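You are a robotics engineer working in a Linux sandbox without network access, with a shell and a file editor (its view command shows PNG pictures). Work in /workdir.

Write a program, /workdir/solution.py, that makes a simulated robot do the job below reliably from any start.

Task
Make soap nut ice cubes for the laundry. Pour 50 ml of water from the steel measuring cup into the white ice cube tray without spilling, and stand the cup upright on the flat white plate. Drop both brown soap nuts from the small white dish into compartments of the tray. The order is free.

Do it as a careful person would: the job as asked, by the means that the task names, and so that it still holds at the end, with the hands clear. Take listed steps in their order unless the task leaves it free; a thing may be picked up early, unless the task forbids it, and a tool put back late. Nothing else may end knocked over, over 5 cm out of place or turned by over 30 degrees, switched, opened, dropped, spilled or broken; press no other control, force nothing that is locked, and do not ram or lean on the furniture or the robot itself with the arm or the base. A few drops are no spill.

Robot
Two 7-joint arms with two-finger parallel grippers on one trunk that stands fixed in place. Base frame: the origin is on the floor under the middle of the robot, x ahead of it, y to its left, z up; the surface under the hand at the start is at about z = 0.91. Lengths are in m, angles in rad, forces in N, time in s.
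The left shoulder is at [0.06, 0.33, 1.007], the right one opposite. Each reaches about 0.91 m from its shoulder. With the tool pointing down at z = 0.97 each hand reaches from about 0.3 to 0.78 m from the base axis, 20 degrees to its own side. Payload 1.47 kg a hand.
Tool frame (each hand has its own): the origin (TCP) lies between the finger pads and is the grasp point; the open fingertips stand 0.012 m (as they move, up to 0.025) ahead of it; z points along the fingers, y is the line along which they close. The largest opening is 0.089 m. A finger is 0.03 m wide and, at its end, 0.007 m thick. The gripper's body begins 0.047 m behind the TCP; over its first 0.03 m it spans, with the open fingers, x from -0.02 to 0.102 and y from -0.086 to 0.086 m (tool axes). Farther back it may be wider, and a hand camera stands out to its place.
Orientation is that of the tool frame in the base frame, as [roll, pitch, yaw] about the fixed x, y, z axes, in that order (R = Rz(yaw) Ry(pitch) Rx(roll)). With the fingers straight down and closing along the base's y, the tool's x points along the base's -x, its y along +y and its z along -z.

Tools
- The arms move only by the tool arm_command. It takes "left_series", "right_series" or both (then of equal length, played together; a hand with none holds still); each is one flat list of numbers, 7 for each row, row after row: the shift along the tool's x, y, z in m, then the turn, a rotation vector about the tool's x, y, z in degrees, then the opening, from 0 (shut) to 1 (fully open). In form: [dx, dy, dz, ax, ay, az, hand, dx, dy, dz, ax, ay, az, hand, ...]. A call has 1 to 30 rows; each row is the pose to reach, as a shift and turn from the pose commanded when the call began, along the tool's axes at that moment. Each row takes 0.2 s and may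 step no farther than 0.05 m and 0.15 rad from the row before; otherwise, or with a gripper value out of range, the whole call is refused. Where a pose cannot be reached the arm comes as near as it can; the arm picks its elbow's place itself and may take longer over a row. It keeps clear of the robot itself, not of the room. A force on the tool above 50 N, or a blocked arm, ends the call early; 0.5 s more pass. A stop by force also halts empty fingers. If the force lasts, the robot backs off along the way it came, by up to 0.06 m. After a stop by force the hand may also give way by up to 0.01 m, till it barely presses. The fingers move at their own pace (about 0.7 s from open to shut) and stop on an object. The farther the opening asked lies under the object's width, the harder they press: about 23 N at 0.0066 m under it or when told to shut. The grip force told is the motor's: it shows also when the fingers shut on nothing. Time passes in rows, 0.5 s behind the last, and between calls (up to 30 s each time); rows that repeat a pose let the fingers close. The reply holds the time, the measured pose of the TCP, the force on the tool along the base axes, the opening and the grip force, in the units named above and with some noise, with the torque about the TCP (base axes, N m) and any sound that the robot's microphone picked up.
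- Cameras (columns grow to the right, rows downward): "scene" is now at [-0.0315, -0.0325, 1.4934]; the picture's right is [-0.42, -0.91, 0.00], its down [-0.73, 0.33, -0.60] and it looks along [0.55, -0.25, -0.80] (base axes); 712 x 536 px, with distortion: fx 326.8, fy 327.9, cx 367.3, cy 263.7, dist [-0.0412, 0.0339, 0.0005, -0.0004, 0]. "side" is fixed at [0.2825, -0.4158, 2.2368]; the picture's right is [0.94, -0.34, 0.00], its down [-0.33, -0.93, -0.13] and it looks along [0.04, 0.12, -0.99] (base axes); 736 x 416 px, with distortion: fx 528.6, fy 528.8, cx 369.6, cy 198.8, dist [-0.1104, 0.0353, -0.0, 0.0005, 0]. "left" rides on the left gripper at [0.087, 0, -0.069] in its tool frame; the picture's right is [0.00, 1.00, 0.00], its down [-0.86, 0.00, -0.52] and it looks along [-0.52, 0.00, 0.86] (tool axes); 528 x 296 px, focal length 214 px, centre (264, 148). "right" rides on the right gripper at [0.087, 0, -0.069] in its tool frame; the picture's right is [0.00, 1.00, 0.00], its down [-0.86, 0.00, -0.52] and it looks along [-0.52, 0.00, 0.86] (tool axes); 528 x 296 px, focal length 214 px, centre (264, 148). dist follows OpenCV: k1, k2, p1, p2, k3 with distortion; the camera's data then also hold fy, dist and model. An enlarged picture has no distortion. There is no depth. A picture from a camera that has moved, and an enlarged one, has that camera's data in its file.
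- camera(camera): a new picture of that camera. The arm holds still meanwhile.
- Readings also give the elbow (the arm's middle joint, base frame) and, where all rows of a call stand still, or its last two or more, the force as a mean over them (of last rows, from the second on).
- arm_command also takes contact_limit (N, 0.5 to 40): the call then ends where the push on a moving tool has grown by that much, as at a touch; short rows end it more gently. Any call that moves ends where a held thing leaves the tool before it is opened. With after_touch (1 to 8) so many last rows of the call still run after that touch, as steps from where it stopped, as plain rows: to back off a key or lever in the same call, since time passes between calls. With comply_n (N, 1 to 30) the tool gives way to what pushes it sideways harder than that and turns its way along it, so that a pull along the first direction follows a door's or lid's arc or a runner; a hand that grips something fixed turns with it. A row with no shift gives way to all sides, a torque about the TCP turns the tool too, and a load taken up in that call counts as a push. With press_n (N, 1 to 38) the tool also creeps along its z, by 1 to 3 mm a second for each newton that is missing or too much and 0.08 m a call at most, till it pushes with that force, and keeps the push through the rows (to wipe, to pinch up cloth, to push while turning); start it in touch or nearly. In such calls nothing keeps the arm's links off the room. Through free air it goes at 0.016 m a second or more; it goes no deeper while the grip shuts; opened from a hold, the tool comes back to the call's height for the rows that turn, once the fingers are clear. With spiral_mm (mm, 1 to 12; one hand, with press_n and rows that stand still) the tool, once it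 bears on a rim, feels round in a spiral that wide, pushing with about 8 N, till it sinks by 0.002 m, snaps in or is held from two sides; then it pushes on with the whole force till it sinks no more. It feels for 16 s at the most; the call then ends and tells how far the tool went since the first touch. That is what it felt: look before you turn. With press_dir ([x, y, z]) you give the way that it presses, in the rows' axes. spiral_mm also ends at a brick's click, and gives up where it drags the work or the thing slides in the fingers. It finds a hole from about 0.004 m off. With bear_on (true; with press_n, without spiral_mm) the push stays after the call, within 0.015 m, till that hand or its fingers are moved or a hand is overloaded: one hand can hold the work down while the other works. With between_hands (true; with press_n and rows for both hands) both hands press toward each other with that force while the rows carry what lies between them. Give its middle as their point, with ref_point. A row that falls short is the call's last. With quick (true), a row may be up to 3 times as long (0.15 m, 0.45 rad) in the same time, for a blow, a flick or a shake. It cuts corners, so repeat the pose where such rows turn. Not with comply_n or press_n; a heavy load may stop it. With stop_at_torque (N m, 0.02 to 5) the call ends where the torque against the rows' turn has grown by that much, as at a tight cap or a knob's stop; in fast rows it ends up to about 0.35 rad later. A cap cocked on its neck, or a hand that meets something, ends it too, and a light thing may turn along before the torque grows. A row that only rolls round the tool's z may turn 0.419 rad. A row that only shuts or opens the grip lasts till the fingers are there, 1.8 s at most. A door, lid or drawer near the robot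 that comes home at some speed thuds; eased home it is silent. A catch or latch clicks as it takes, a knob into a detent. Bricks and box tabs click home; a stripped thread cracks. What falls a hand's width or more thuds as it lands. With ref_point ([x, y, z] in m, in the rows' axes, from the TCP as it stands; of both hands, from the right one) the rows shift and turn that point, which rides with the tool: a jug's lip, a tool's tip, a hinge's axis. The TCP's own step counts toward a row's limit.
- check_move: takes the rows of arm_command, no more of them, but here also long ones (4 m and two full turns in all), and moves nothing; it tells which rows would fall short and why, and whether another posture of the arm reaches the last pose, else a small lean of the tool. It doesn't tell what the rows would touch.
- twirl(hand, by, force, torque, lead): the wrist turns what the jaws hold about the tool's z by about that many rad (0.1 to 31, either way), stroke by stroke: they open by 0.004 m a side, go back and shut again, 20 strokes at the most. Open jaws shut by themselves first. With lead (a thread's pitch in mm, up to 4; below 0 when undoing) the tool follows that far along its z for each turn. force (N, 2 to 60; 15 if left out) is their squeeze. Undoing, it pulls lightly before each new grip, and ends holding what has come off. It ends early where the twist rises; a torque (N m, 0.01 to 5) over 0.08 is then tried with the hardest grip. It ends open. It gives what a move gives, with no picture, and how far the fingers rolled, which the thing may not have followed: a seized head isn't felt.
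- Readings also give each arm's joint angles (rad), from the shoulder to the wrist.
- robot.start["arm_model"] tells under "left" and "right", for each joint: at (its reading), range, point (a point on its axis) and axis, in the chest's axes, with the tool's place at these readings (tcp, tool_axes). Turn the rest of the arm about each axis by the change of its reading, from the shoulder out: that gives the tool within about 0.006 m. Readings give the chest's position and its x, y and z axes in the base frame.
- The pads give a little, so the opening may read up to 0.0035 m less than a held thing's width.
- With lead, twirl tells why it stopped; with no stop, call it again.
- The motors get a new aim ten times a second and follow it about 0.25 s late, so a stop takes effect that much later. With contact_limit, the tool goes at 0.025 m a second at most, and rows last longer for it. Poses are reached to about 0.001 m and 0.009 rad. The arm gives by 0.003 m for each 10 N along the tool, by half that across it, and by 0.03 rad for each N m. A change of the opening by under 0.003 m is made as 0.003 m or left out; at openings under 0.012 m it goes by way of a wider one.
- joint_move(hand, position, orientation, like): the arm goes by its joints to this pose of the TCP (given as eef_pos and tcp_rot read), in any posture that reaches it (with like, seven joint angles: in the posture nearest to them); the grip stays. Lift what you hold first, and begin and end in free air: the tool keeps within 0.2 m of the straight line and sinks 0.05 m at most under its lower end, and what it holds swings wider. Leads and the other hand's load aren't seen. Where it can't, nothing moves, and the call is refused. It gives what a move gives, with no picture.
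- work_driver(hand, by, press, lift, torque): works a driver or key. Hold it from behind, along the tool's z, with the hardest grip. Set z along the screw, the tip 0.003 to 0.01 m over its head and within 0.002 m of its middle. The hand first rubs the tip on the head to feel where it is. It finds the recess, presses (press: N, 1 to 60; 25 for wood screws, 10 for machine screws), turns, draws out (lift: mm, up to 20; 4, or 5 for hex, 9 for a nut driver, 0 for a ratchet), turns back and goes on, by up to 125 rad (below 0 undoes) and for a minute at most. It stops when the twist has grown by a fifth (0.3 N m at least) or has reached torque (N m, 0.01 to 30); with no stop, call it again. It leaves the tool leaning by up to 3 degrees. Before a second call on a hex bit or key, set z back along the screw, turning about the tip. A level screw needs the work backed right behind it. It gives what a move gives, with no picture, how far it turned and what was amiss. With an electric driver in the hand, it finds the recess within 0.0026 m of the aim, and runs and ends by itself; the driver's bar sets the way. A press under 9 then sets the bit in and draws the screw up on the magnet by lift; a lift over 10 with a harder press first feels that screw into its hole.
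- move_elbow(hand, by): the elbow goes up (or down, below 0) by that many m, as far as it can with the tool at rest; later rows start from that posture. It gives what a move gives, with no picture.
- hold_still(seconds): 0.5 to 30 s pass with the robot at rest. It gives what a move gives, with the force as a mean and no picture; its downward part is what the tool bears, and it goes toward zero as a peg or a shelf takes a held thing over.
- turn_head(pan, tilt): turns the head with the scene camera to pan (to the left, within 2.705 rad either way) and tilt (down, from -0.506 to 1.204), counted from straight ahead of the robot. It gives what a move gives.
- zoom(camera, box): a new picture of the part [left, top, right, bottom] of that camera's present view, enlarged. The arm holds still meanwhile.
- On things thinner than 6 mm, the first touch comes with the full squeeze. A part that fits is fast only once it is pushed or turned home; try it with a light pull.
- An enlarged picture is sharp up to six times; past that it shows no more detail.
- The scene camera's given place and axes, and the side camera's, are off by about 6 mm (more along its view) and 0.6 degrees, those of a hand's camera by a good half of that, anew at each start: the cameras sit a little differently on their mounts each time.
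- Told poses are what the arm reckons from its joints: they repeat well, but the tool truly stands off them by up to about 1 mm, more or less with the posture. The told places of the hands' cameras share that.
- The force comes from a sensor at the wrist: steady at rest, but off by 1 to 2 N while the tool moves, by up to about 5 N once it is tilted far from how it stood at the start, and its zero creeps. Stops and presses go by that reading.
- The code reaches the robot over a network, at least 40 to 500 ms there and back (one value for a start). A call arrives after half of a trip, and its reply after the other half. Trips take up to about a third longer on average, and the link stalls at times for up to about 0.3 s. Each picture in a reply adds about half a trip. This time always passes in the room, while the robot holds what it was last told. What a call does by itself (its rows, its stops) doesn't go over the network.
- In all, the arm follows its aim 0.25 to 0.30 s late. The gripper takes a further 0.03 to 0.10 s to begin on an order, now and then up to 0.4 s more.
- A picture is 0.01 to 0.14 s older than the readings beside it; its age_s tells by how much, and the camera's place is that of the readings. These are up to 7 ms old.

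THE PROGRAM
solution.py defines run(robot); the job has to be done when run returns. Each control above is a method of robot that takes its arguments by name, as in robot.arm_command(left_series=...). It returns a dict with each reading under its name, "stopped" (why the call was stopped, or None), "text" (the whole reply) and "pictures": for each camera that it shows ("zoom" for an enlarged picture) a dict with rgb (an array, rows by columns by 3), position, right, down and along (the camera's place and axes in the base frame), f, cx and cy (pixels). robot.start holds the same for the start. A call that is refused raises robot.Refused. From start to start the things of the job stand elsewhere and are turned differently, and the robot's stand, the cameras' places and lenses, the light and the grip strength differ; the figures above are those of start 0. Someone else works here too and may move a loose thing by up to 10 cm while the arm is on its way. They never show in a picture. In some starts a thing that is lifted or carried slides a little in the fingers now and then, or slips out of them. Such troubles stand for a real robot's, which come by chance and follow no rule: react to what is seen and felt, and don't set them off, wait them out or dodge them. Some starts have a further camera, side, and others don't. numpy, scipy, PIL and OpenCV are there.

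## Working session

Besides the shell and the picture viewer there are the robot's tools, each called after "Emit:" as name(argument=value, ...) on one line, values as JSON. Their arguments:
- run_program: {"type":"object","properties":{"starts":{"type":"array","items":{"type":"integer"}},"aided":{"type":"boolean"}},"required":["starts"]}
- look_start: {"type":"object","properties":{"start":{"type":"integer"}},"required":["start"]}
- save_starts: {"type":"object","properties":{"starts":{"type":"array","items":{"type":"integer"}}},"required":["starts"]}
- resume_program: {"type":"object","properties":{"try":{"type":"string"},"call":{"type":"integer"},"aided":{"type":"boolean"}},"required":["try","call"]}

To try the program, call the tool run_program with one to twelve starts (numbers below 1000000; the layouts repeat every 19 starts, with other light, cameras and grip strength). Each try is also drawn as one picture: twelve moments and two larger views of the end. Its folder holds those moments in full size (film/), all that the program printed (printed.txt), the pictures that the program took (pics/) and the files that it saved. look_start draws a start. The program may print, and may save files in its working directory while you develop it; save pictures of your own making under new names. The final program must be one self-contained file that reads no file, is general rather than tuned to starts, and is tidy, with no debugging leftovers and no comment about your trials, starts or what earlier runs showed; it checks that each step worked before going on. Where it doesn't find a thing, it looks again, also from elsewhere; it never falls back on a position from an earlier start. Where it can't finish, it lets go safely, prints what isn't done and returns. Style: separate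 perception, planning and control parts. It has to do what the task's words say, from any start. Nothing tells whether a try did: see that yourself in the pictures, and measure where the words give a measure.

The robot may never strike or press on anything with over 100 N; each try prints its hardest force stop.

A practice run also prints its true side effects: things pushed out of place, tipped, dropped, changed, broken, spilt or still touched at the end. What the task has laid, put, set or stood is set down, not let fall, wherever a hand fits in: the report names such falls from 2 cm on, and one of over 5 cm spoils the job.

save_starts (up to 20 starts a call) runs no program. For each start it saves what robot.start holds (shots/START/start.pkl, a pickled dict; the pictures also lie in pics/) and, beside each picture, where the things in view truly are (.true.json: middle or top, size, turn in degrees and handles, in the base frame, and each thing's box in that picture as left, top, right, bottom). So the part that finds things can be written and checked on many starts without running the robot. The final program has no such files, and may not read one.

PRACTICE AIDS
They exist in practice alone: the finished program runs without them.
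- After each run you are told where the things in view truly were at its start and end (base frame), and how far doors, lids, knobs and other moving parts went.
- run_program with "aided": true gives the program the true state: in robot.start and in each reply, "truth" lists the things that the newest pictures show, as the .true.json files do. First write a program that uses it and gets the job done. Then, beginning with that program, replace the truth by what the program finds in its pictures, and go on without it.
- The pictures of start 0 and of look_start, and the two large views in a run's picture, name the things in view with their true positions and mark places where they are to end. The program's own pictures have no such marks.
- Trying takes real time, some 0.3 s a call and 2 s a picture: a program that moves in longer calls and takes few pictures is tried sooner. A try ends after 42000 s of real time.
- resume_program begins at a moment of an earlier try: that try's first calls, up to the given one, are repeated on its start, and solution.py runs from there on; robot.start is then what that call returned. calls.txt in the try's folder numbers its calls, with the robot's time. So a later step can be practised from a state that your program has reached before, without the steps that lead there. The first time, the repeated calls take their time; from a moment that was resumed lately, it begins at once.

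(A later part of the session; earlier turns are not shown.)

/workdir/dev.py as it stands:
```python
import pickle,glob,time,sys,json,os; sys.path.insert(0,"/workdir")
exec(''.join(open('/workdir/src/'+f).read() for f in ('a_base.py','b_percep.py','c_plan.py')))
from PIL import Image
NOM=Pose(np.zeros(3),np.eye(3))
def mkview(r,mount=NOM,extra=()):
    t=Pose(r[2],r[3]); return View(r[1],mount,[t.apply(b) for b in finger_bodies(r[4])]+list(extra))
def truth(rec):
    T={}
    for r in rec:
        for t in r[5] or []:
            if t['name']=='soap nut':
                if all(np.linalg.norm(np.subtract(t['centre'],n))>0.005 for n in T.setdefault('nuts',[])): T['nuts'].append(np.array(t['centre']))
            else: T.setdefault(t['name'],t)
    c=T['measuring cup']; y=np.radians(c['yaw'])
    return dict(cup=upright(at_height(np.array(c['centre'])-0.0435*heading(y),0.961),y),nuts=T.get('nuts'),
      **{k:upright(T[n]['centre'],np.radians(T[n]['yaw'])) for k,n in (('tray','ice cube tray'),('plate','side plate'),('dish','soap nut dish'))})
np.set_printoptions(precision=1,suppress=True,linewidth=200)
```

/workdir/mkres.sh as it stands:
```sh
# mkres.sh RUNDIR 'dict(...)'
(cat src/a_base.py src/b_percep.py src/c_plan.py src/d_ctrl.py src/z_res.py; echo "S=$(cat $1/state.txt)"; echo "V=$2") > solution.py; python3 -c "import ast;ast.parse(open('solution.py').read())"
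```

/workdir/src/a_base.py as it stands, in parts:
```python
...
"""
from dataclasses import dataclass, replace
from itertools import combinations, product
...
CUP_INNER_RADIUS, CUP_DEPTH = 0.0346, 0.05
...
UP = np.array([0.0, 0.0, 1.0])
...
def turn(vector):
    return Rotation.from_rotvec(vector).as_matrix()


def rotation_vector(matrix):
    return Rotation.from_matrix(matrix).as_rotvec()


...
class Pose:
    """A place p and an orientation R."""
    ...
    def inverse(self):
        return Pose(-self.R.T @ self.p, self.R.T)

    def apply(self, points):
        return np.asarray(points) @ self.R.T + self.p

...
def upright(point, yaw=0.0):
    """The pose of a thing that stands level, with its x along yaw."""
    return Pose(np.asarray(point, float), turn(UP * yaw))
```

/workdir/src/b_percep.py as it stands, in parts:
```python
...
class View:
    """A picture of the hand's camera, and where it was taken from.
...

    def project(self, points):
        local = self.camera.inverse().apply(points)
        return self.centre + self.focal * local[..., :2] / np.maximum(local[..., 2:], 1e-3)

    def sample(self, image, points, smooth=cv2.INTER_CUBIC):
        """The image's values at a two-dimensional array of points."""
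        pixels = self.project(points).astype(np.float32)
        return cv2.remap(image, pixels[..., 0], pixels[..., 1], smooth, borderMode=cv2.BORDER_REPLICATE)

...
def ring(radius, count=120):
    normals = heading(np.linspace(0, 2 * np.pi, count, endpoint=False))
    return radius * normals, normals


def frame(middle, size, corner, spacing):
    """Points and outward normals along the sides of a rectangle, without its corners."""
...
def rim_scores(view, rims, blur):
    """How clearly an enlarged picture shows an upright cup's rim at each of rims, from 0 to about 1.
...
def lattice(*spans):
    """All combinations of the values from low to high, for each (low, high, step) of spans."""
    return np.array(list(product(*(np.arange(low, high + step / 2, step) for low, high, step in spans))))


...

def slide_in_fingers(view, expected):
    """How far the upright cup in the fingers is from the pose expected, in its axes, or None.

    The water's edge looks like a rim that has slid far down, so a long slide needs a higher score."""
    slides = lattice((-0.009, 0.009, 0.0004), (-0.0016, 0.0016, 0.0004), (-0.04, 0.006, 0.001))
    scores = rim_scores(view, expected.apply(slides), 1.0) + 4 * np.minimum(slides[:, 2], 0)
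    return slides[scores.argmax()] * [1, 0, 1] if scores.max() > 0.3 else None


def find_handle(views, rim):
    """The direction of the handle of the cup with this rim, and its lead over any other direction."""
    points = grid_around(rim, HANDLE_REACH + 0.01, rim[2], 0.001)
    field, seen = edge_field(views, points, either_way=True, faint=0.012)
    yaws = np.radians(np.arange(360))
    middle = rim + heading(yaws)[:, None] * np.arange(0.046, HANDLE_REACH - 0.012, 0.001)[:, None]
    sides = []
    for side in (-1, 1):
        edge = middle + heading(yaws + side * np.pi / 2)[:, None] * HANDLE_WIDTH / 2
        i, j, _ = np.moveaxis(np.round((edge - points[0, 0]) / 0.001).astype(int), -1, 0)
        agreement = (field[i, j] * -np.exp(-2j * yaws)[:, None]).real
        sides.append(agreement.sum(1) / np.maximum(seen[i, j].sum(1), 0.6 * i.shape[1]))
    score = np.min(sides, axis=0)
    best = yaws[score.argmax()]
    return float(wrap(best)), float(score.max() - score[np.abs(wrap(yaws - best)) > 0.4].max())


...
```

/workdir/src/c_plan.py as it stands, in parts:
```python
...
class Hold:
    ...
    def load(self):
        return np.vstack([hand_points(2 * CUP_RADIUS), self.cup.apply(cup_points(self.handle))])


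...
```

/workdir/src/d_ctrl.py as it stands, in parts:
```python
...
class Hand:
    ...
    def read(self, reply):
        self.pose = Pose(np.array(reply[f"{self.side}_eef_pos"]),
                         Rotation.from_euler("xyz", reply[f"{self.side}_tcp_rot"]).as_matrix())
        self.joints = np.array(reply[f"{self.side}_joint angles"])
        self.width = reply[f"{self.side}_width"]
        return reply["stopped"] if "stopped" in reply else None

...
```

```bash
cd /workdir; cat src/z_res.py; cat src/z_log.py
```

```text
# ---- experiment: resume with the cup upright at the pouring place ----
_WALL = np.vstack([ring(0.038, 48)[0] - d * UP for d in np.linspace(0.002, CUP_HEIGHT, 26)])
def held_level(job):
    out = []
    for _ in range(2):
        view = job.zoom_on_cup(job.held_cup.p)
        rims = job.held_cup.apply(lattice((-.003, .003, .0002), (-.002, .002, .0002), (-.004, .004, .0003)))
        out.append(water_in(view, rims[rim_scores(view, rims, 1.0).argmax()]) or -99)
    return np.round(out, 1)
def ramp(start, stop, pace):
    return list(np.linspace(start, stop, int(abs(stop - start) / pace) + 2)[1:])
def setup(robot):
    start = robot.start; start["arm_model"] = S["model"]
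    start["pictures"] = robot.camera(camera="right")["pictures"]
    job = Job(robot); job.mount = small_pose(S["mount"])
    job.scene = Scene(-0.56, 0.7, upright(S["tray"][:3], S["tray"][3]))
    job.hold = Hold(cup_grasp(np.zeros(3), 0.0).inverse(), np.pi); job.hand.opening = 0.0
    return job
def tipper(job, cup, V):
    hold, tray = job.hold, job.scene.tray
    load = np.vstack([hold.load, hold.cup.apply(_WALL)])
    def tipped(tilt):
        R = cup.R @ turn([0.0, tilt, 0.0])
        pose = Pose(cup.apply([CUP_RADIUS, 0, 0]) - R[:, 0] * CUP_RADIUS, R)
        P = hold.tool([pose])[0].apply(load)
        rise = TRAY_TOP + V.get("clear", 0.005) - P[:, 2].min()
        while V.get("low") and box_distance(P + (rise - 0.0005) * UP, tray.shifted(-UP), [*TRAY_SIZE / 2, 1.0]).min() > V.get("clear", 0.005) \
                and P[:, 2].min() + rise > COUNTER_Z + 0.005:
            rise -= 0.0005
        return pose.shifted(rise * UP)
    return tipped
def dump(job):
    job.carry(glide(job.held_cup, at_height(job.held_cup.p, 1.02)))
    away = job.scene.tray.p[1] - 0.27
    job.carry(glide(job.held_cup, np.array([0.38, away if away > -0.45 else -0.45, 1.02]), wrap(-job.held_cup.yaw)))
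    cup = job.held_cup
    def tipped(t):
        R = cup.R @ turn([0.0, t, 0.0]); return Pose(at_height(cup.apply([CUP_RADIUS, 0, 0]), 0.975 + 0.04 * max(1 - t, 0)) - R[:, 0] * CUP_RADIUS, R)
    job.carry([tipped(t) for t in list(np.linspace(0, 1.85, 16)) + [1.85] * 10])
def run(robot):
    job = setup(robot); print("grip", robot.start["right_grip_force"], robot.start["right_width"]); tray = job.scene.tray; water = S["water"]
    yaw = job.held_cup.yaw + np.radians(V.get("spin", 0))
    lip = tray.p - heading(yaw) * V["setback"] + heading(yaw + np.pi / 2) * V.get("aside", 0)
    if V.get("watch"):
        left = Hand(robot, "left"); arm = Arm(S["model"]["left"], job.chest)
        goal = viewpoint(at_height(lip, TRAY_TOP + 0.005), 0.27, tray.yaw % np.pi - np.pi - 0.15, np.radians(70))
        try: left.travel(next(routes(arm, job.scene, left.joints, goal, FULL_OPENING)))
        except Failure as e: print(e)
    job.carry(glide(job.held_cup, at_height(lip - heading(yaw) * CUP_RADIUS, CARRY_Z + CUP_HEIGHT), np.radians(V.get("spin", 0))))
    cup = job.held_cup; tipped = tipper(job, cup, V); T = job.hold.tool
    onset, end = tilt_keeping(water), tilt_keeping(water - 50) + np.radians(V.get("over", 0))
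    ready = max(onset - V.get("ahead", 0.24), 0.05)
    job.carry([tipped(t) for t in ramp(0.0, ready, 0.065) + [ready] * 2])
    quick = {"quick": True} if max(V.get("pace", 0.135), V.get("back", 0.135)) > 0.145 else {}
    over = [tipped(t) for t in ramp(ready, end, V.get("pace", 0.135))]
    back = [tipped(t) for t in [end] * V.get("dwell", 8) + ramp(end, ready, V.get("back", 0.135))]
    def rows(poses):
        b = job.hand.pose.inverse(); out = []
        for pose in T(poses):
            step = b * pose; out += [*step.p, *np.degrees(rotation_vector(step.R)), 0.0]
        reply = robot.arm_command(right_series=[float(x) for x in out], **quick); job.hand.read(reply); return reply
    job.zoom_on_cup(job.held_cup.p)
    if V.get("dwell") is None:
        t0 = rows(over)["time"]; job.zoom_on_cup(job.held_cup.p); rows([tipped(t) for t in ramp(end, ready, V.get("back", 0.135))] + [tipped(t) for t in ramp(ready, 0.0, 0.1)])
    else:
        t0 = rows(over + back + [tipped(t) for t in ramp(ready, 0.0, 0.1)])["time"]
    job.hand.go(T([upright(at_height(tray.p - heading(yaw) * 0.1, 1.06), yaw)])[0], 0.03)
    for wait in (0, V.get("after", 4.0)):
        if wait: job.hand.wait(wait)
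        robot.zoom(camera="right", box=[104, 10, 424, 190])
    print(V, "water", water, "->", held_level(job), "lip over tray", round(over[-1].apply([CUP_RADIUS, 0, 0])[2] - TRAY_TOP, 4), "t0", t0)


def _fmt(x):
    if isinstance(x, Pose): return f"({x.p[0]:.4f},{x.p[1]:.4f},{x.p[2]:.4f}|{np.degrees(x.yaw):.0f})"
    if isinstance(x, np.ndarray): return str(np.round(x, 4).tolist())
    if isinstance(x, (float, np.floating)): return f"{x:.4f}"
    if isinstance(x, Pour): return f"Pour({np.degrees(x.onset):.1f},{np.degrees(x.end):.1f})"
    if isinstance(x, Outline): return x.name
    if isinstance(x, (list, tuple)): return "[" + ",".join(_fmt(y) for y in x[:4]) + "]"
    if isinstance(x, (View, Route, Job, Hand)): return ""
    return str(x)[:60]


_LOG, _N = [], [0]
def _wrap(owner, name, args=True):
    f = owner[name] if isinstance(owner, dict) else getattr(owner, name)
    def g(*a, **k):
        try:
            r = f(*a, **k)
        except Exception as e:
            _LOG.append(f"{name} RAISED {type(e).__name__} {e}"); raise
        _LOG.append(f"{name}({' '.join(_fmt(x) for x in a).strip() if args else ''}) {_fmt(r) if r is not None else ''}")
        return r
    if isinstance(owner, dict): owner[name] = g
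    else: setattr(owner, name, g)
for _n in ("calibrate", "find_wall", "find_cup", "measure_rim", "find_handle", "water_in", "slide_in_fingers", "nuts_at_tray", "nuts_in_round", "new_spot"):
    _wrap(globals(), _n, False)
for _n in ("survey", "pick_nut", "drop_nut", "move_nuts", "inspect_cup", "cup_unmoved", "slide_cup", "take_cup", "check_hold", "set_cup_down",
           "bring_cup_to_tray", "tip_cup", "stand_cup_on_plate", "cup_on_plate", "pour_water", "let_go", "return_cup", "next_pour"):
    _wrap(Job, _n)
_wrap(Hand, "feel")
_upd = Job.update
def _update(self, o, v):
    r = _upd(self, o, v); _LOG.append(f"update {o.name} {r} {_fmt(getattr(self.scene, o.name))}"); return r
Job.update = _update
_grip = Hand.grip
def _g(self, o):
    _grip(self, o); _LOG.append(f"grip {o:.3f} -> {self.width:.4f} at {_fmt(self.pose)}")
Hand.grip = _g
_run = run
def run(robot):
    try:
        _run(robot)
    finally:
        open("log.txt", "w").write("\n".join(_LOG) + "\n")
```

```bash
cd /workdir && cat /tmp/h3.py; echo ------; cat /tmp/h1.py; echo -----; cat /tmp/t6.py; echo ----; cat mkheld.py; ls; ls runs 2>/dev/null | head -60
```

```text
exec(open('/workdir/dev.py').read())
H=pickle.load(open('held.pkl','rb'))
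CAM=Pose(CAMERA_AT,nearest_rotation(np.column_stack([[0,1,0],np.cross(CAMERA_ALONG,[0,1,0]),CAMERA_ALONG])))
ANG=np.radians(np.arange(-16,3.01,.125))
def peak(view,cup,water,K,R=0.0345):
    arc=ring(R,360)[0][110:251]-CUP_DEPTH*UP
    pts=np.array([cup.apply(arc@turn([0,a,0]).T) for a in ANG])
    surf=min(cup.apply([0,0,-CUP_DEPTH+water*1e-6/(np.pi*CUP_INNER_RADIUS**2)])[2],cup.apply([CUP_INNER_RADIUS,0,0])[2])
    pts=pts+UP*(np.maximum(surf-pts[...,2],0)*K)[...,None]
    s=view.shade; k=max(view.focal/388,.8)
    fine=np.abs(cv2.GaussianBlur(s,(0,0),.7*k)-cv2.GaussianBlur(s,(0,0),1.8*k)); fine=fine/(fine+0.02)
    p=ndimage.gaussian_filter1d(view.sample(fine,pts,cv2.INTER_LINEAR).mean(1),3); p=p-np.percentile(p,25)
    i=np.flatnonzero((p==ndimage.maximum_filter1d(p,11))&(p>.55*p.max()))[0]
    return round(np.degrees(ANG[i]),1)
m=H['runs/016_start1016/pics/074_zoom.png'][1]
for K in (.2,.25,.3):
    out=[]
    for f in sorted(glob.glob('runs/021_start1016/pics/*right.png'))[1:]:
        j=json.load(open(f[:-4]+'.json')); j['rgb']=np.array(Image.open(f).convert('RGB')); v=View(j,m)
        out.append(peak(v,v.told*CAM.inverse()*cup_grasp(np.zeros(3),0.).inverse(),100,K))
    print(K,'021',np.array(out),'true 0 -3.6 -3.7 -7.3 -7.3 -6.7 -7.3')
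    for d,L in (('022_start1008',((101,99),(103,45),(110,45))),('016_start1008',((88,99),(100,53))),('016_start1010',((94,92),(106,45))),('015_start180',((46,80),(62,22)))):
        print('  ',d,np.array([peak(View(*H[f'runs/{d}/pics/{n:03d}_zoom.png'][:2]),H[f'runs/{d}/pics/{n:03d}_zoom.png'][2],w,K) for n,w in L]),end='')
    print()
------
exec(open('/workdir/dev.py').read())
H=pickle.load(open('held.pkl','rb')); rows=[]; seen={}
for f,(j,m,cup) in H.items():
    d=f.split('/')[1]; seen.setdefault(d,[]).append(f)
for d,fs in seen.items():
    pair=[]
    for f in (fs[min(1,len(fs)-1)],fs[-1]):
        j,m,cup=H[f]; v=View(j,m)
        a,r=np.meshgrid(np.radians(np.linspace(30,330,740)),np.linspace(0.026,0.042,80))
        im=v.sample(v.rgb,cup.apply(heading(a)*r[...,None]-0.05*UP)); im=((im/np.median(im)-1)*250+128).clip(0,255).astype(np.uint8).copy()
        cv2.putText(im,f[5:].replace('pics/',''),(2,10),0,.35,(0,255,0)); pair.append(im)
    rows.append(np.hstack(pair))
Image.fromarray(np.vstack(rows)).save('v/a.png')
-----
exec(open('/workdir/dev.py').read())
SURVEY = [((0.46, -0.25, 1.24), 0, 28), ((0.40, -0.33, 1.15), -75, 45), ((0.42, -0.22, 1.09), -20, 5), ((0.38, -0.28, 1.13), 70, 15)]
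def load_start(s):
    st=pickle.load(open(f'shots/{s}/start.pkl','rb')); th=[]
    for f in glob.glob(f'shots/{s}/pics/*.true.json'): th+=json.load(open(f))['things']
    T=truth([(0,0,0,0,0,th)]); arm=Arm(st['arm_model']['right'],upright(st['chest position']))
    sc=Scene(T['plate'].p[1]-0.327,T['plate'].p[0]+0.114,*[upright(at_height(T[k].p,z),T[k].yaw) for k,z in (('tray',TRAY_TOP),('dish',DISH_TOP),('plate',PLATE_TOP))],T['cup'])
    return st,T,arm,sc
def reach(arm,sc,q,goals,op=FULL_OPENING):
    for g in goals:
        for r in routes(arm,sc,q,g,op): log.append('J' if r.staging else '-'); return r.end,g
    raise Failure('no route')
rng=np.random.default_rng(int(os.environ.get('FUZZ',0)))
if __name__=='__main__':
  for s in [int(a) for a in sys.argv[1:]] or [0,1,2,3,4,5,6,7,8,9,10,11,12,14,15,16,17,18]:
    st,T,arm,sc=load_start(s); q=np.array(st['right_joint angles']); log=[]; t0=time.time()
    while os.environ.get('FUZZ'):
        c=upright(T['cup'].p+heading(rng.uniform(0,7))*rng.uniform(0.02,0.1),T['cup'].yaw+rng.uniform(-.6,.6))
        if replace(sc,cup=None).clearance(np.vstack([c.apply(cup_points(0,0.04))])).min()>0.004 and c.p[0]>sc.plate.p[0]-0.31: sc.cup=c; log.append(f'{c.p[0]:.2f},{c.p[1]-sc.wall:.3f},{np.degrees(c.yaw):.0f} '); break
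    try:
        for p,y,l in SURVEY: q,_=reach(arm,Scene(-0.55,0.66),q,[Pose(np.array(p),tool_rotation(np.radians(y),np.radians(l)))])
        log.append(' ')
        for nut in T['nuts'][:2]:
            for th in (sc.tray,sc.dish): q,_=reach(arm,sc,q,viewpoints_above(th.p+[-0.03,0,0],0.25))
            q,g=reach(arm,sc,q,[g.shifted(0.06*UP) for g in nut_grasps(sc,nut,[n for n in T['nuts'][:2] if n is not nut])],NUT_OPENING); log.append(f'{np.degrees(g.yaw):.0f}')
            q=arm.follow(q,line(g,over_cell(sc.tray,cell_for_nut(sc.tray,[],g.p),CARRY_Z,g.yaw)),sc,hand_points(0.018),MOVE_MARGIN)
        q,_=reach(arm,sc,q,viewpoints_above(sc.tray.p+[-0.03,0,0],0.25))
        pour=Pour(tilt_keeping(85),tilt_keeping(25))
        for it in range(3):
            used=[]; log.append(' V')
            for k in range(2): q,g=reach(arm,sc,q,viewpoints_into_cup(sc.cup.p,arm.forward(q)[0].yaw,used)); used.append(g.yaw); log.append(f'{np.degrees(g.yaw):.0f}')
            o=next(cup_hovers(arm,sc,q,pour),None)
            if o:
                r,yaw=o; cup=upright(sc.cup.p,yaw); g=cup_grasp(cup.p,yaw); hold=Hold(g.inverse()*cup,sc.cup.yaw-yaw); q=arm.solve(r.end,g.shifted(LOW_LIFT*UP))
                low,high=plan_to_tray(arm,replace(sc,cup=None),q,cup.shifted(LOW_LIFT*UP),hold,pour,MOVE_MARGIN)
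                log.append(f" | handle {np.degrees(sc.cup.yaw):.0f} lip {np.degrees(yaw):.0f}{'J' if r.staging else ''} pour {np.degrees(high[-1].yaw):.0f} rows {len(low)},{len(high)} low {level_distance(low[-1].p,cup.p):.2f}"); break
            o=next(cup_slides(arm,sc,q),None)
            if not o: log.append(' NO SLIDE'); break
            r,(g,_,_),cups=o; log.append(f" slide {level_distance(cups[-1].p,sc.cup.p):.3f} {np.degrees(wrap(cups[-1].yaw-sc.cup.yaw)):.0f}{'J' if r.staging else ''} lean {np.degrees(np.arccos(-g.R[2,2])):.0f}")
            q=r.end
            for t in Hold(g.inverse()*sc.cup,0).tool(cups): q=arm.solve(q,t.shifted(0.05*UP))
            sc.cup=cups[-1]
    except Failure as e: log.append(str(e))
    print(s,''.join(log),f'{time.time()-t0:.0f}s')
----
# mkheld.py RUNGLOB... -> /tmp/held.pkl : in-hand zooms with mount and nominal cup pose
import sys; exec(open('/workdir/dev.py').read())
CAM=Pose(CAMERA_AT,nearest_rotation(np.column_stack([[0,1,0],np.cross(CAMERA_ALONG,[0,1,0]),CAMERA_ALONG])))
def pic(f):
    j=json.load(open(f[:-4]+'.json')); j['rgb']=np.array(Image.open(f).convert('RGB')); return j
out=pickle.load(open('/workdir/held.pkl','rb')) if os.path.exists('/workdir/held.pkl') else {}
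for d in sys.argv[1:]:
    d,_,src=d.partition(':'); src=src or d
    views=[]
    for f in sorted(glob.glob(src+'/pics/*_right.png'))[1:5]:
        tool=View(pic(f),NOM).told*CAM.inverse(); views.append(View(pic(f),NOM,[tool.apply(b) for b in finger_bodies(0.089)]))
    m,n=calibrate(views); k=0
    for f in sorted(glob.glob(d+'/pics/*_zoom.png')):
        j=pic(f); v=View(j,m); cup=v.told*CAM.inverse()*cup_grasp(np.zeros(3),0.).inverse()
        if j['f']<520 and j['cy']<120: out[f]=(j,m,cup); k+=1
    print(d,n,k)
pickle.dump(out,open('/workdir/held.pkl','wb'))
build.sh
dev.py
exp2.py
exp3.py
exp4.py
held.pkl
lib0.py
lib1.py
mk2.sh
mk3.sh
mkexp.sh
mkheld.py
mkres.sh
mkset.py
mkstate.py
mont.py
pics
runs
shots
solution.py
src
start0
v
vis.py
002_start0
003_start0
003_start1
003_start2
003_start3
003_start5
003_start9
004_start9
005_start9
006_start9
008_start28
008_start47
008_start66
008_start9
009_start104
009_start28
009_start47
009_start66
009_start85
009_start9
010_start0
010_start10
010_start14
010_start17
010_start23
010_start3
010_start7
010_start9
011_start0
011_start10
011_start12
011_start17
011_start3
011_start9
013_start142
013_start161
013_start180
013_start199
013_start218
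013_start237
014_start142
015_start142
015_start161
015_start180
015_start199
015_start218
015_start237
016_start1008
016_start1010
016_start1016
018_start1016
019_start1016
020_start1016
021_start1016
022_start1008
023_start1016
```

```bash
cd /workdir && grep -n "tilt_keeping\|dwell" src/z_exp.py; for s in 142 161 180 199 218 237; do tail -n 3 runs/015_start$s/printed.txt | cut -c1-260; done; for d in 018_start1016 019_start1016 022_start1008; do tail -n 2 runs/$d/printed.txt | cut -c1-260; done; grep -h "next_pour\|inspect_cup" runs/016_*/log.txt; cat dev.py
```

```text
31:    tilts = (ramp(0.0, ready, 0.065) + [ready] * 2, ramp(ready, self.end, V["pace"]), [self.end] * V.get("dwell", 4) + ramp(self.end, ready, 0.135), ramp(ready, 0.0, 0.1))
{'side': -90, 'setback': 0.012, 'low': 0, 'clear': 0.005, 'pace': 0.135}
lag 0.0048 step 0.1225
water 81.8 onset/end [39. 61.] held [83.1 82.4] -> [31.2 31.6] lip over tray 0.0288
{'side': -90, 'setback': 0.0275, 'low': 1, 'clear': 0.004, 'pace': 0.135}
lag 0.0076 step 0.12
water 84.4 onset/end [39. 59.] held [85.8 85.8] -> [28.6 29.7] lip over tray 0.0175
{'side': 0, 'setback': 0.012, 'low': 0, 'clear': 0.005, 'pace': 0.135}
lag 0.0088 step 0.1245
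water 79.9 onset/end [40. 62.] held [79.4 79.4] -> [22.6 22.2] lip over tray 0.0279
{'side': 0, 'setback': 0.103, 'low': 1, 'clear': 0.004, 'pace': 0.135}
lag 0.0034 step 0.1122
water 94.2 onset/end [36. 54.] held [95.9 95.5] -> [39.1 39.5] lip over tray 0.0264
{'side': 0, 'setback': 0.06, 'low': 0, 'clear': 0.004, 'pace': 0.135}
lag 0.0067 step 0.1167
water 88.2 onset/end [38. 57.] held [88.4 88.4] -> [30.1 29.7] lip over tray 0.0306
{'side': -90, 'setback': 0.022, 'low': 1, 'clear': 0.004, 'pace': 0.26}
lag 0.0019 step 0.2008
water 83.9 onset/end [39. 60.] held [85.4 86.1] -> [31.2 31.2] lip over tray 0.0202
watched 3.700000000000003
{'setback': 0.018, 'watch': 24, 'dwell': 1} water 100.0423 -> [42.5 41.4] lip over tray 0.0365
grip 24.1 0.0776
{'setback': 0.018, 'after': [1, 10, 15, 15], 'burst': 2} water 100.0423 -> [56. 56.] lip over tray 0.0365
grip 28.1 0.0775
{'setback': 0.028, 'low': 1, 'clear': 0.004, 'over': 3} water 98.914 -> [45.5 45.5] lip over tray 0.0204 t0 150.1
inspect_cup() 98.9140
next_pour(98.9140) Pour(34.4,51.1)
inspect_cup() 53.0299
next_pour(53.0299) 
inspect_cup() 92.7084
next_pour(92.7084) Pour(36.2,54.0)
inspect_cup() 92.3323
next_pour(92.3323) Pour(36.3,54.1)
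inspect_cup() 44.7558
next_pour(44.7558) 
inspect_cup() 100.0423
next_pour(100.0423) Pour(34.1,50.7)
inspect_cup() 65.8173
next_pour(65.8173) Pour(44.6,53.5)
inspect_cup() 47.2004
next_pour(47.2004) 
import pickle,glob,time,sys,json,os; sys.path.insert(0,"/workdir")
exec(''.join(open('/workdir/src/'+f).read() for f in ('a_base.py','b_percep.py','c_plan.py')))
from PIL import Image
NOM=Pose(np.zeros(3),np.eye(3))
def mkview(r,mount=NOM,extra=()):
    t=Pose(r[2],r[3]); return View(r[1],mount,[t.apply(b) for b in finger_bodies(r[4])]+list(extra))
def truth(rec):
    T={}
    for r in rec:
        for t in r[5] or []:
            if t['name']=='soap nut':
                if all(np.linalg.norm(np.subtract(t['centre'],n))>0.005 for n in T.setdefault('nuts',[])): T['nuts'].append(np.array(t['centre']))
            else: T.setdefault(t['name'],t)
    c=T['measuring cup']; y=np.radians(c['yaw'])
    return dict(cup=upright(at_height(np.array(c['centre'])-0.0435*heading(y),0.961),y),nuts=T.get('nuts'),
      **{k:upright(T[n]['centre'],np.radians(T[n]['yaw'])) for k,n in (('tray','ice cube tray'),('plate','side plate'),('dish','soap nut dish'))})
np.set_printoptions(precision=1,suppress=True,linewidth=200)
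```

```bash
cd /workdir && cp -r src src_v1 && python3 - <<'E'
import re
p='src/b_percep.py'; s=open(p).read()
old=s[s.index('def slide_in_fingers'):s.index('def find_handle')]
new='''def slide_in_fingers(view, cup):
    """The pose of the held cup, shifted in its own x and z till its rim fits the picture, or None.

    The water's edge looks like a rim that has slid far down, so a long slide needs a higher score."""
    local = view.within(cup)
    for forth, down, enough in ((0.003, 0.004, 0.55), (0.009, 0.04, 0.3)):
        slides = lattice((-forth, forth, 0.0003), (-0.0016, 0.0016, 0.0004), (-down, 0.006, down / 16))
        scores = rim_scores(local, slides, 1.0) + 4 * np.minimum(slides[:, 2], 0)
        if scores.max() > enough:
            return cup * upright(slides[scores.argmax()])
    return None


def swivel_in_fingers(view, cup, water):
    """The pose of the held cup, swung about the line between the pads till its floor fits the picture.

    It goes by the crease round the back of the floor, which seems higher where water covers it."""
    angles = np.radians(np.arange(-16, 6, 0.125))
    crease = ring(CUP_INNER_RADIUS, 360)[0][110:251] - CUP_DEPTH * UP
    points = np.array([cup.apply(crease @ turn([0.0, angle, 0.0]).T) for angle in angles])
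    height = 1e-6 * water / (np.pi * CUP_INNER_RADIUS ** 2)
    surface = cup.apply([(height - CUP_DEPTH) * UP, [CUP_INNER_RADIUS, 0, 0]])[:, 2].min()
    points[..., 2] += 0.25 * np.maximum(surface - points[..., 2], 0)
    pixel = max(view.focal / 388, 0.8)
    detail = np.abs(cv2.GaussianBlur(view.shade, (0, 0), 0.7 * pixel)
                    - cv2.GaussianBlur(view.shade, (0, 0), 1.8 * pixel))
    score = view.sample(detail / (detail + 0.02), points, cv2.INTER_LINEAR).mean(1)
    score = ndimage.gaussian_filter1d(score, 3)
    score -= np.percentile(score, 25)
    peaks = (score == ndimage.maximum_filter1d(score, 11)) & (score > 0.55 * score.max())
    return cup * Pose(np.zeros(3), turn([0.0, angles[peaks.argmax()], 0.0]))


def find_held_cup(view, expected, water):
    """The pose of the cup in the fingers, with about this many ml in it, or None."""
    cup = expected
    for _ in range(2):
        cup = slide_in_fingers(view, cup)
        if cup is None:
            return None
        cup = swivel_in_fingers(view, cup, water)
    return cup


'''
s=s.replace(old,new)
s=s.replace('''    def project(self, points):''','''    def within(self, frame):
        """The same view, for points that are given in this frame."""
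        view = copy(self)
        view.camera = frame.inverse() * self.camera
        return view

    def project(self, points):''')
open(p,'w').write(s)
p='src/a_base.py'; s=open(p).read()
s=s.replace("from dataclasses import","from copy import copy\nfrom dataclasses import")
open(p,'w').write(s)
E
cat > /tmp/h4.py <<'E'
exec(open('/workdir/dev.py').read())
H=pickle.load(open('held.pkl','rb'))
W={'015_start142':(82,31),'015_start161':(85,29),'015_start180':(80,22),'015_start199':(95,39),'015_start218':(88,30),'015_start237':(84,31),'016_start1008':(99,53),'016_start1010':(92,45),'016_start1016':(100,66),'022_start1008':(99,45),'018_start1016':(100,60),'019_start1016':(100,56)}
seen={}
for f in H: seen.setdefault(f.split('/')[1],[]).append(f)
for d,fs in seen.items():
    print(d)
    for f in fs:
        j,m,cup=H[f]; v=View(j,m); out=[]
        for w in W.get(d,(90,40)):
            t=time.process_time(); c=find_held_cup(v,cup,w); t=time.process_time()-t
            if c is None: out.append('None'); continue
            r=cup.inverse()*c; out.append(f"w{w}: {r.p*1000} {np.degrees(rotation_vector(r.R)[1]):.1f}")
        print('  ',f[-12:-9],f'tilt {np.degrees(np.arccos(cup.R[2,2])):.0f}',*out,f'{t:.2f}s')
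E
python3 /tmp/h4.py
```

```text
016_start1008
   088 tilt 0 w99: [ 1.2  0.4 -0.5] 1.5 w53: [ 1.2  0.4 -1.3] 3.5 0.54s
   090 tilt 0 w99: [ 1.2  0.4 -0.5] 1.5 w53: [ 1.2  0.4 -1. ] 3.5 0.53s
   094 tilt 0 w99: [ 0.9  0.4 -0.7] 1.2 w53: [ 1.2  0.4 -1.3] 3.5 0.53s
   100 tilt 0 w99: [ 0.6  0.4 -0.3] -1.1 w53: [ 0.9  0.4 -0.8] 1.1 0.55s
   104 tilt 0 w99: [ 0.6  0.4 -0.3] -1.0 w53: [ 0.9  0.4 -0.8] 1.1 0.55s
016_start1010
   094 tilt 0 w92: [ 0.3 -0.4 -1.5] 1.1 w45: [ 0.6 -0.4 -1.8] 3.4 0.55s
   096 tilt 1 w92: [ 0.3 -0.4 -1.5] 1.2 w45: [ 0.6 -0.4 -1.8] 3.4 0.54s
   100 tilt 0 w92: [ 0.  -0.4 -1.5] 0.9 w45: [ 0.6 -0.4 -2. ] 3.5 0.53s
   106 tilt 0 w92: [-0.3 -0.4 -1.5] -1.4 w45: [-0.  -0.8 -2. ] 1.0 0.57s
   110 tilt 0 w92: [ 0.  -0.8 -2. ] -0.6 w45: [-0.  -0.8 -2.2] 1.1 0.54s
016_start1016
   074 tilt 0 w100: [ 1.5  0.  -2.5] 1.1 w66: [ 1.5  0.  -2.7] 2.6 0.53s
   076 tilt 0 w100: [ 1.5  0.  -2.5] 1.4 w66: [ 1.5  0.  -2.8] 2.8 0.54s
   080 tilt 1 w100: [ 1.5  0.  -2.5] 1.2 w66: [ 1.5 -0.  -3. ] 2.9 0.55s
   086 tilt 0 w100: [ 1.5  0.4 -1.3] -8.1 w66: [ 1.6  0.4 -1.8] -6.5 0.54s
   090 tilt 0 w100: [ 1.5  0.4 -1. ] -8.2 w66: [ 1.5  0.4 -1.5] -6.7 0.59s
   112 tilt 0 w100: [ 0.6  0.  -1. ] -1.0 w66: [ 0.9  0.  -1.3] 0.7 0.61s
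   116 tilt 0 w100: [ 0.9 -0.  -0.8] -0.9 w66: [ 1.2 -0.  -1. ] 0.9 0.56s
   122 tilt 0 w100: [ 1.2  0.  -0.3] -4.2 w66: [ 1.5  0.  -0.5] -2.5 0.55s
   126 tilt 0 w100: [1.  0.4 1.5] -6.7 w66: [0.9 0.4 1.3] -5.4 0.52s
011_start0
   094 tilt 0 w90: [ 1.8  0.  -1.5] 1.5 w40: [ 2.1 -0.  -1.8] 3.6 0.50s
   096 tilt 0 w90: [ 1.8  0.  -1.5] 1.5 w40: [ 2.1  0.  -1.8] 3.6 0.50s
   099 tilt 0 w90: [ 2.1  0.  -1.3] 1.7 w40: [ 2.1 -0.  -1.8] 3.7 0.54s
   101 tilt 0 w90: [ 2.1  0.  -1.5] 1.7 w40: [ 2.1  0.  -2. ] 3.7 0.57s
   109 tilt 0 w90: [ 1.5  0.  -1.3] -1.0 w40: [ 2.1  0.  -1.5] 1.5 0.56s
   112 tilt 0 w90: [ 1.8  0.  -1. ] -0.9 w40: [ 2.1  0.  -1.5] 1.5 0.54s
011_start9
   072 tilt 0 w90: [-0.  -0.4 -0.7] 1.4 w40: [-0.1  0.  -1.2] 3.5 0.55s
   074 tilt 0 w90: [-0.  -0.4 -0.5] 1.2 w40: [-0.  -0.4 -1.3] 3.5 0.51s
   077 tilt 0 w90: [-0.  -0.4 -0.7] 1.5 w40: [ 0.3 -0.4 -1.3] 3.7 0.52s
   080 tilt 1 w90: [-0.  -0.4 -0.7] 1.4 w40: [ 0.3 -0.4 -1.3] 3.6 0.52s
   088 tilt 0 w90: [-0.3 -0.4 -0.3] -1.6 w40: [-0.  -0.4 -0.8] 1.0 0.51s
   091 tilt 0 w90: [-0.6  0.  -0.5] -1.6 w40: [-0.3  0.  -1. ] 0.7 0.51s
   133 tilt 0 w90: [-0.9  0.  -1.3] -1.8 w40: [-0.6  0.  -1.5] 0.6 0.50s
   135 tilt 0 w90: [-0.9  0.  -1.3] -1.7 w40: [-0.6  0.  -1.8] 0.7 0.51s
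   138 tilt 0 w90: [-1.3  0.  -0. ] -4.4 w40: [-1.2  0.4 -0.5] -2.4 0.53s
   141 tilt 0 w90: [-1.3  0.   0.2] -4.7 w40: [-1.2  0.  -0.3] -2.9 0.57s
011_start10
   106 tilt 0 w90: [ 1.2  0.  -1.5] 1.0 w40: [ 1.5  0.  -1.5] 3.1 0.51s
   109 tilt 0 w90: [ 1.5  0.  -1.8] 1.4 w40: [ 1.5  0.  -2. ] 3.4 0.51s
   111 tilt 0 w90: [ 1.2 -0.  -1.7] 1.1 w40: [ 1.5 -0.  -1.8] 3.2 0.51s
   114 tilt 0 w90: [ 1.2  0.  -1.5] 0.8 w40: [ 1.5  0.  -1.8] 3.1 0.55s
   121 tilt 0 w90: [ 1.2  0.  -1.5] -1.5 w40: [ 1.2  0.  -1.5] 0.4 0.56s
   124 tilt 0 w90: [ 0.9 -0.4 -1.3] -1.5 w40: [ 0.9 -0.4 -1.8] 0.7 0.51s
   127 tilt 0 w90: [ 0.9 -0.4 -1.5] -1.5 w40: [ 1.2 -0.4 -1.7] 0.9 0.51s
   129 tilt 0 w90: [ 0.9 -0.4 -1. ] -1.7 w40: [ 0.9  0.  -1.5] 0.4 0.52s
   131 tilt 0 w90: [ 0.9 -0.4 -1.3] -1.5 w40: [ 1.2 -0.  -1.7] 0.9 0.54s
011_start12
   079 tilt 1 w90: [1.2 0.4 1.5] 0.8 w40: [1.2 0.4 1. ] 2.9 0.56s
   081 tilt 0 w90: [0.9 0.4 1.3] 0.6 w40: [1.2 0.4 1. ] 2.9 0.52s
   084 tilt 0 w90: [1.2 0.  1.5] 0.7 w40: [1.2 0.4 1. ] 2.9 0.53s
   086 tilt 0 w90: [0.9 0.4 1.2] 0.5 w40: [1.2 0.  0.7] 2.8 0.49s
   094 tilt 0 w90: [0.6 0.4 1.7] -2.4 w40: [0.9 0.4 1.2] 0.0 0.51s
   097 tilt 1 w90: [0.6 0.4 1.5] -2.2 w40: [0.9 0.  1.2] 0.0 0.51s
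011_start17
   097 tilt 0 w90: [ 1.8  0.  -1.5] 0.7 w40: [ 1.8  0.  -2. ] 2.9 0.48s
   100 tilt 0 w90: [ 1.5 -0.  -1.5] 0.5 w40: [ 1.8 -0.  -2. ] 2.8 0.47s
   102 tilt 0 w90: [ 1.5  0.  -1.5] 0.5 w40: [ 1.8  0.  -2. ] 2.9 0.48s
   105 tilt 0 w90: [ 1.5 -0.  -1.5] 0.5 w40: [ 1.5 -0.  -2. ] 2.5 0.48s
   112 tilt 0 w90: [ 1.5 -0.  -1.8] 1.1 w40: [ 1.2 -0.  -1.8] -0.2 0.49s
   115 tilt 0 w90: [ 1.2 -0.4 -1.5] -2.1 w40: [ 1.2 -0.4 -2. ] 0.0 0.48s
   136 tilt 0 w90: [ 1.5 -0.4 -1.3] -2.1 w40: [ 1.8 -0.4 -1.5] 0.1 0.51s
   138 tilt 0 w90: [ 1.5 -0.4 -1.3] -2.1 w40: [ 1.5 -0.4 -1.8] 0.1 0.50s
   141 tilt 0 w90: [ 1.2 -0.4 -1.3] -2.4 w40: [ 1.5 -0.4 -1.5] -0.1 0.49s
   148 tilt 0 w90: [ 1.5 -0.4 -1. ] -3.1 w40: [ 1.5 -0.4 -1.5] -0.9 0.49s
   150 tilt 0 w90: [ 1.2 -0.4 -1. ] -3.5 w40: [ 1.2 -0.4 -1.5] -1.2 0.50s
   154 tilt 0 w90: [ 1.2 -0.4 -1. ] -3.6 w40: [ 1.5 -0.4 -1.5] -0.9 0.51s
   156 tilt 0 w90: [ 1.2 -0.4 -1. ] -3.6 w40: [ 1.5 -0.4 -1.5] -0.7 0.51s
   158 tilt 0 w90: [ 1.2 -0.4 -1. ] -3.6 w40: [ 1.5  0.  -1.5] -0.7 0.49s
015_start142
   037 tilt 0 w82: [-0.   0.  -1.5] 1.0 w31: [ 0.3  0.  -2. ] 3.4 0.50s
   039 tilt 0 w82: [-0.   0.  -1.7] 1.1 w31: [ 0.3  0.  -2. ] 3.4 0.50s
   043 tilt 0 w82: [-0.   0.  -1.5] 1.0 w31: [ 0.3  0.  -2. ] 3.2 0.56s
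   045 tilt 0 w82: [-0.   0.  -1.5] 1.0 w31: [ 0.3  0.  -2. ] 3.4 0.51s
   046 tilt 0 w82: [-0.   0.  -1.5] 1.0 w31: [ 0.3  0.  -2. ] 3.4 0.50s
   060 tilt 1 w82: [-0.6  0.  -1.3] -1.9 w31: [-0.3  0.  -1.7] 0.5 0.51s
   061 tilt 1 w82: [-0.6  0.  -1.3] -1.9 w31: [-0.3  0.  -1.7] 0.5 0.53s
015_start161
   033 tilt 0 w85: [ 0.3 -0.4 -2.7] 1.0 w29: [ 0.6 -0.4 -3. ] 3.5 0.51s
   036 tilt 0 w85: [ 0.3 -0.4 -2.7] 1.1 w29: [ 0.6 -0.4 -3.3] 3.6 0.50s
   040 tilt 0 w85: [ 0.3 -0.4 -2.7] 0.7 w29: [ 0.6 -0.4 -3. ] 3.4 0.48s
   042 tilt 0 w85: [ 0.3 -0.4 -2.7] 0.9 w29: [ 0.6 -0.4 -3.3] 3.5 0.49s
   043 tilt 0 w85: [ 0.6 -0.4 -2.8] 1.1 w29: [ 0.6 -0.4 -3.3] 3.5 0.49s
   057 tilt 0 w85: [-0.  -0.4 -2.5] -1.7 w29: [ 0.3 -0.4 -2.8] 0.6 0.49s
   058 tilt 0 w85: [ 0.3 -0.4 -2.5] -1.5 w29: [ 0.3 -0.4 -2.7] 0.6 0.50s
015_start180
   036 tilt 0 w80: [ 1.5 -0.4 -1.5] 0.9 w22: [ 1.8 -0.4 -2. ] 3.5 0.51s
   039 tilt 0 w80: [ 1.8 -0.4 -1.5] 1.2 w22: [ 2.1 -0.4 -2. ] 3.9 0.50s
   043 tilt 0 w80: [ 1.5 -0.4 -1.5] 0.9 w22: [ 1.8 -0.4 -1.8] 3.4 0.54s
   045 tilt 0 w80: [ 1.5 -0.4 -1.5] 0.9 w22: [ 1.8 -0.4 -2. ] 3.5 0.53s
   046 tilt 0 w80: [ 1.5 -0.4 -1.5] 0.9 w22: [ 1.8 -0.4 -1.8] 3.4 0.60s
   061 tilt 0 w80: [ 1.2 -0.4 -1.3] -1.9 w22: [ 1.2 -0.4 -1.7] 0.5 0.56s
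   062 tilt 0 w80: [ 1.2 -0.4 -1.3] -1.7 w22: [ 1.2 -0.4 -1.7] 0.5 0.57s
015_start199
   034 tilt 0 w95: [-0.6 -0.8 -2. ] 1.0 w39: [-0.3 -0.8 -2. ] 3.6 0.60s
   037 tilt 0 w95: [-0.6 -0.8 -1.7] 0.4 w39: [-0.4 -0.8 -2.8] 3.9 0.56s
   040 tilt 0 w95: [-0.9 -0.8 -1.7] 0.0 w39: [-0.6 -0.8 -2. ] 2.9 0.57s
   043 tilt 0 w95: [-0.9 -0.8 -1.8] 0.2 w39: [-0.9 -0.4 -2. ] 2.9 0.58s
   044 tilt 0 w95: [-0.9 -0.4 -1.8] 0.6 w39: [-0.6 -0.8 -2.3] 3.2 0.65s
   058 tilt 1 w95: [-0.9 -0.8 -1.7] -1.5 w39: [-0.9 -0.4 -1.5] 0.1 0.56s
   059 tilt 1 w95: [-0.9 -0.8 -1.7] -1.6 w39: [-0.9 -0.4 -1.7] 0.3 0.59s
015_start218
   036 tilt 0 w88: [-0.6 -0.4  1. ] 0.7 w30: [-0.3 -0.4  0.5] 3.4 0.57s
   039 tilt 0 w88: [-0.3 -0.4  1.3] 0.9 w30: [-0.1 -0.4  0.5] 3.8 0.63s
   042 tilt 0 w88: [-0.6 -0.4  1.3] 0.5 w30: [-0.3 -0.4  0.7] 3.1 0.54s
   045 tilt 0 w88: [-0.6 -0.4  1.2] 0.5 w30: [-0.3 -0.4  0.5] 3.4 0.54s
   046 tilt 0 w88: [-0.6 -0.4  1. ] 0.6 w30: [-0.3 -0.4  0.5] 3.4 0.55s
   060 tilt 1 w88: [-0.4 -0.4  1.7] -6.5 w30: [ 0.3 -0.4  1.5] -3.9 0.55s
   061 tilt 1 w88: [-0.4 -0.4  1.7] -6.5 w30: [ 0.2 -0.4  1.5] -3.9 0.60s
015_start237
   031 tilt 0 w84: [-0.3  0.  -1.7] 1.2 w31: [-0.  0. -2.] 3.6 0.60s
   034 tilt 0 w84: [-0.3  0.  -1.5] 1.1 w31: [-0.   0.  -1.8] 3.5 0.57s
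   038 tilt 0 w84: [-0.   0.  -1.8] 1.5 w31: [ 0.3  0.  -2.3] 4.0 0.55s
   040 tilt 0 w84: [-0.   0.  -1.8] 1.5 w31: [ 0.3  0.  -2. ] 3.9 0.53s
   041 tilt 0 w84: [-0.   0.  -1.8] 1.5 w31: [ 0.3  0.  -2. ] 3.9 0.52s
   055 tilt 0 w84: [-0.6 -0.  -1.5] -1.5 w31: [-0.3  0.  -1.7] 0.9 0.53s
   056 tilt 0 w84: [-0.6  0.  -1.5] -1.6 w31: [-0.3  0.  -1.7] 0.7 0.53s
022_start1008
   101 tilt 21 w99: [ 0.9  0.4 -0.8] 1.4 w45: [ 1.1  0.4 -1.5] 4.3 0.54s
   103 tilt 54 w99: [ 1.2  0.4 -0. ] 1.0 w45: [ 1.2  0.4 -0. ] 1.0 1.34s
   110 tilt 0 w99: [ 0.6  0.4 -0. ] -1.6 w45: [ 0.9  0.4 -0.7] 1.1 0.53s
   111 tilt 0 w99: [ 0.9  0.4 -0. ] -1.4 w45: [ 0.9  0.4 -0.7] 1.1 0.52s
019_start1016
   092 tilt 1 w100: [ 1.2  0.  -2. ] -1.2 w56: [ 1.5  0.  -2.3] 0.9 0.52s
   093 tilt 1 w100: [ 1.2 -0.  -2. ] -1.4 w56: [ 1.5 -0.  -2.5] 1.0 0.52s
018_start1016
   118 tilt 0 w100: [ 1.6  0.4 -1. ] -8.1 w60: [ 1.6  0.4 -1.5] -6.5 0.54s
   119 tilt 0 w100: [ 1.6  0.4 -0.8] -8.2 w60: [ 1.7  0.4 -1.3] -6.6 0.55s
```

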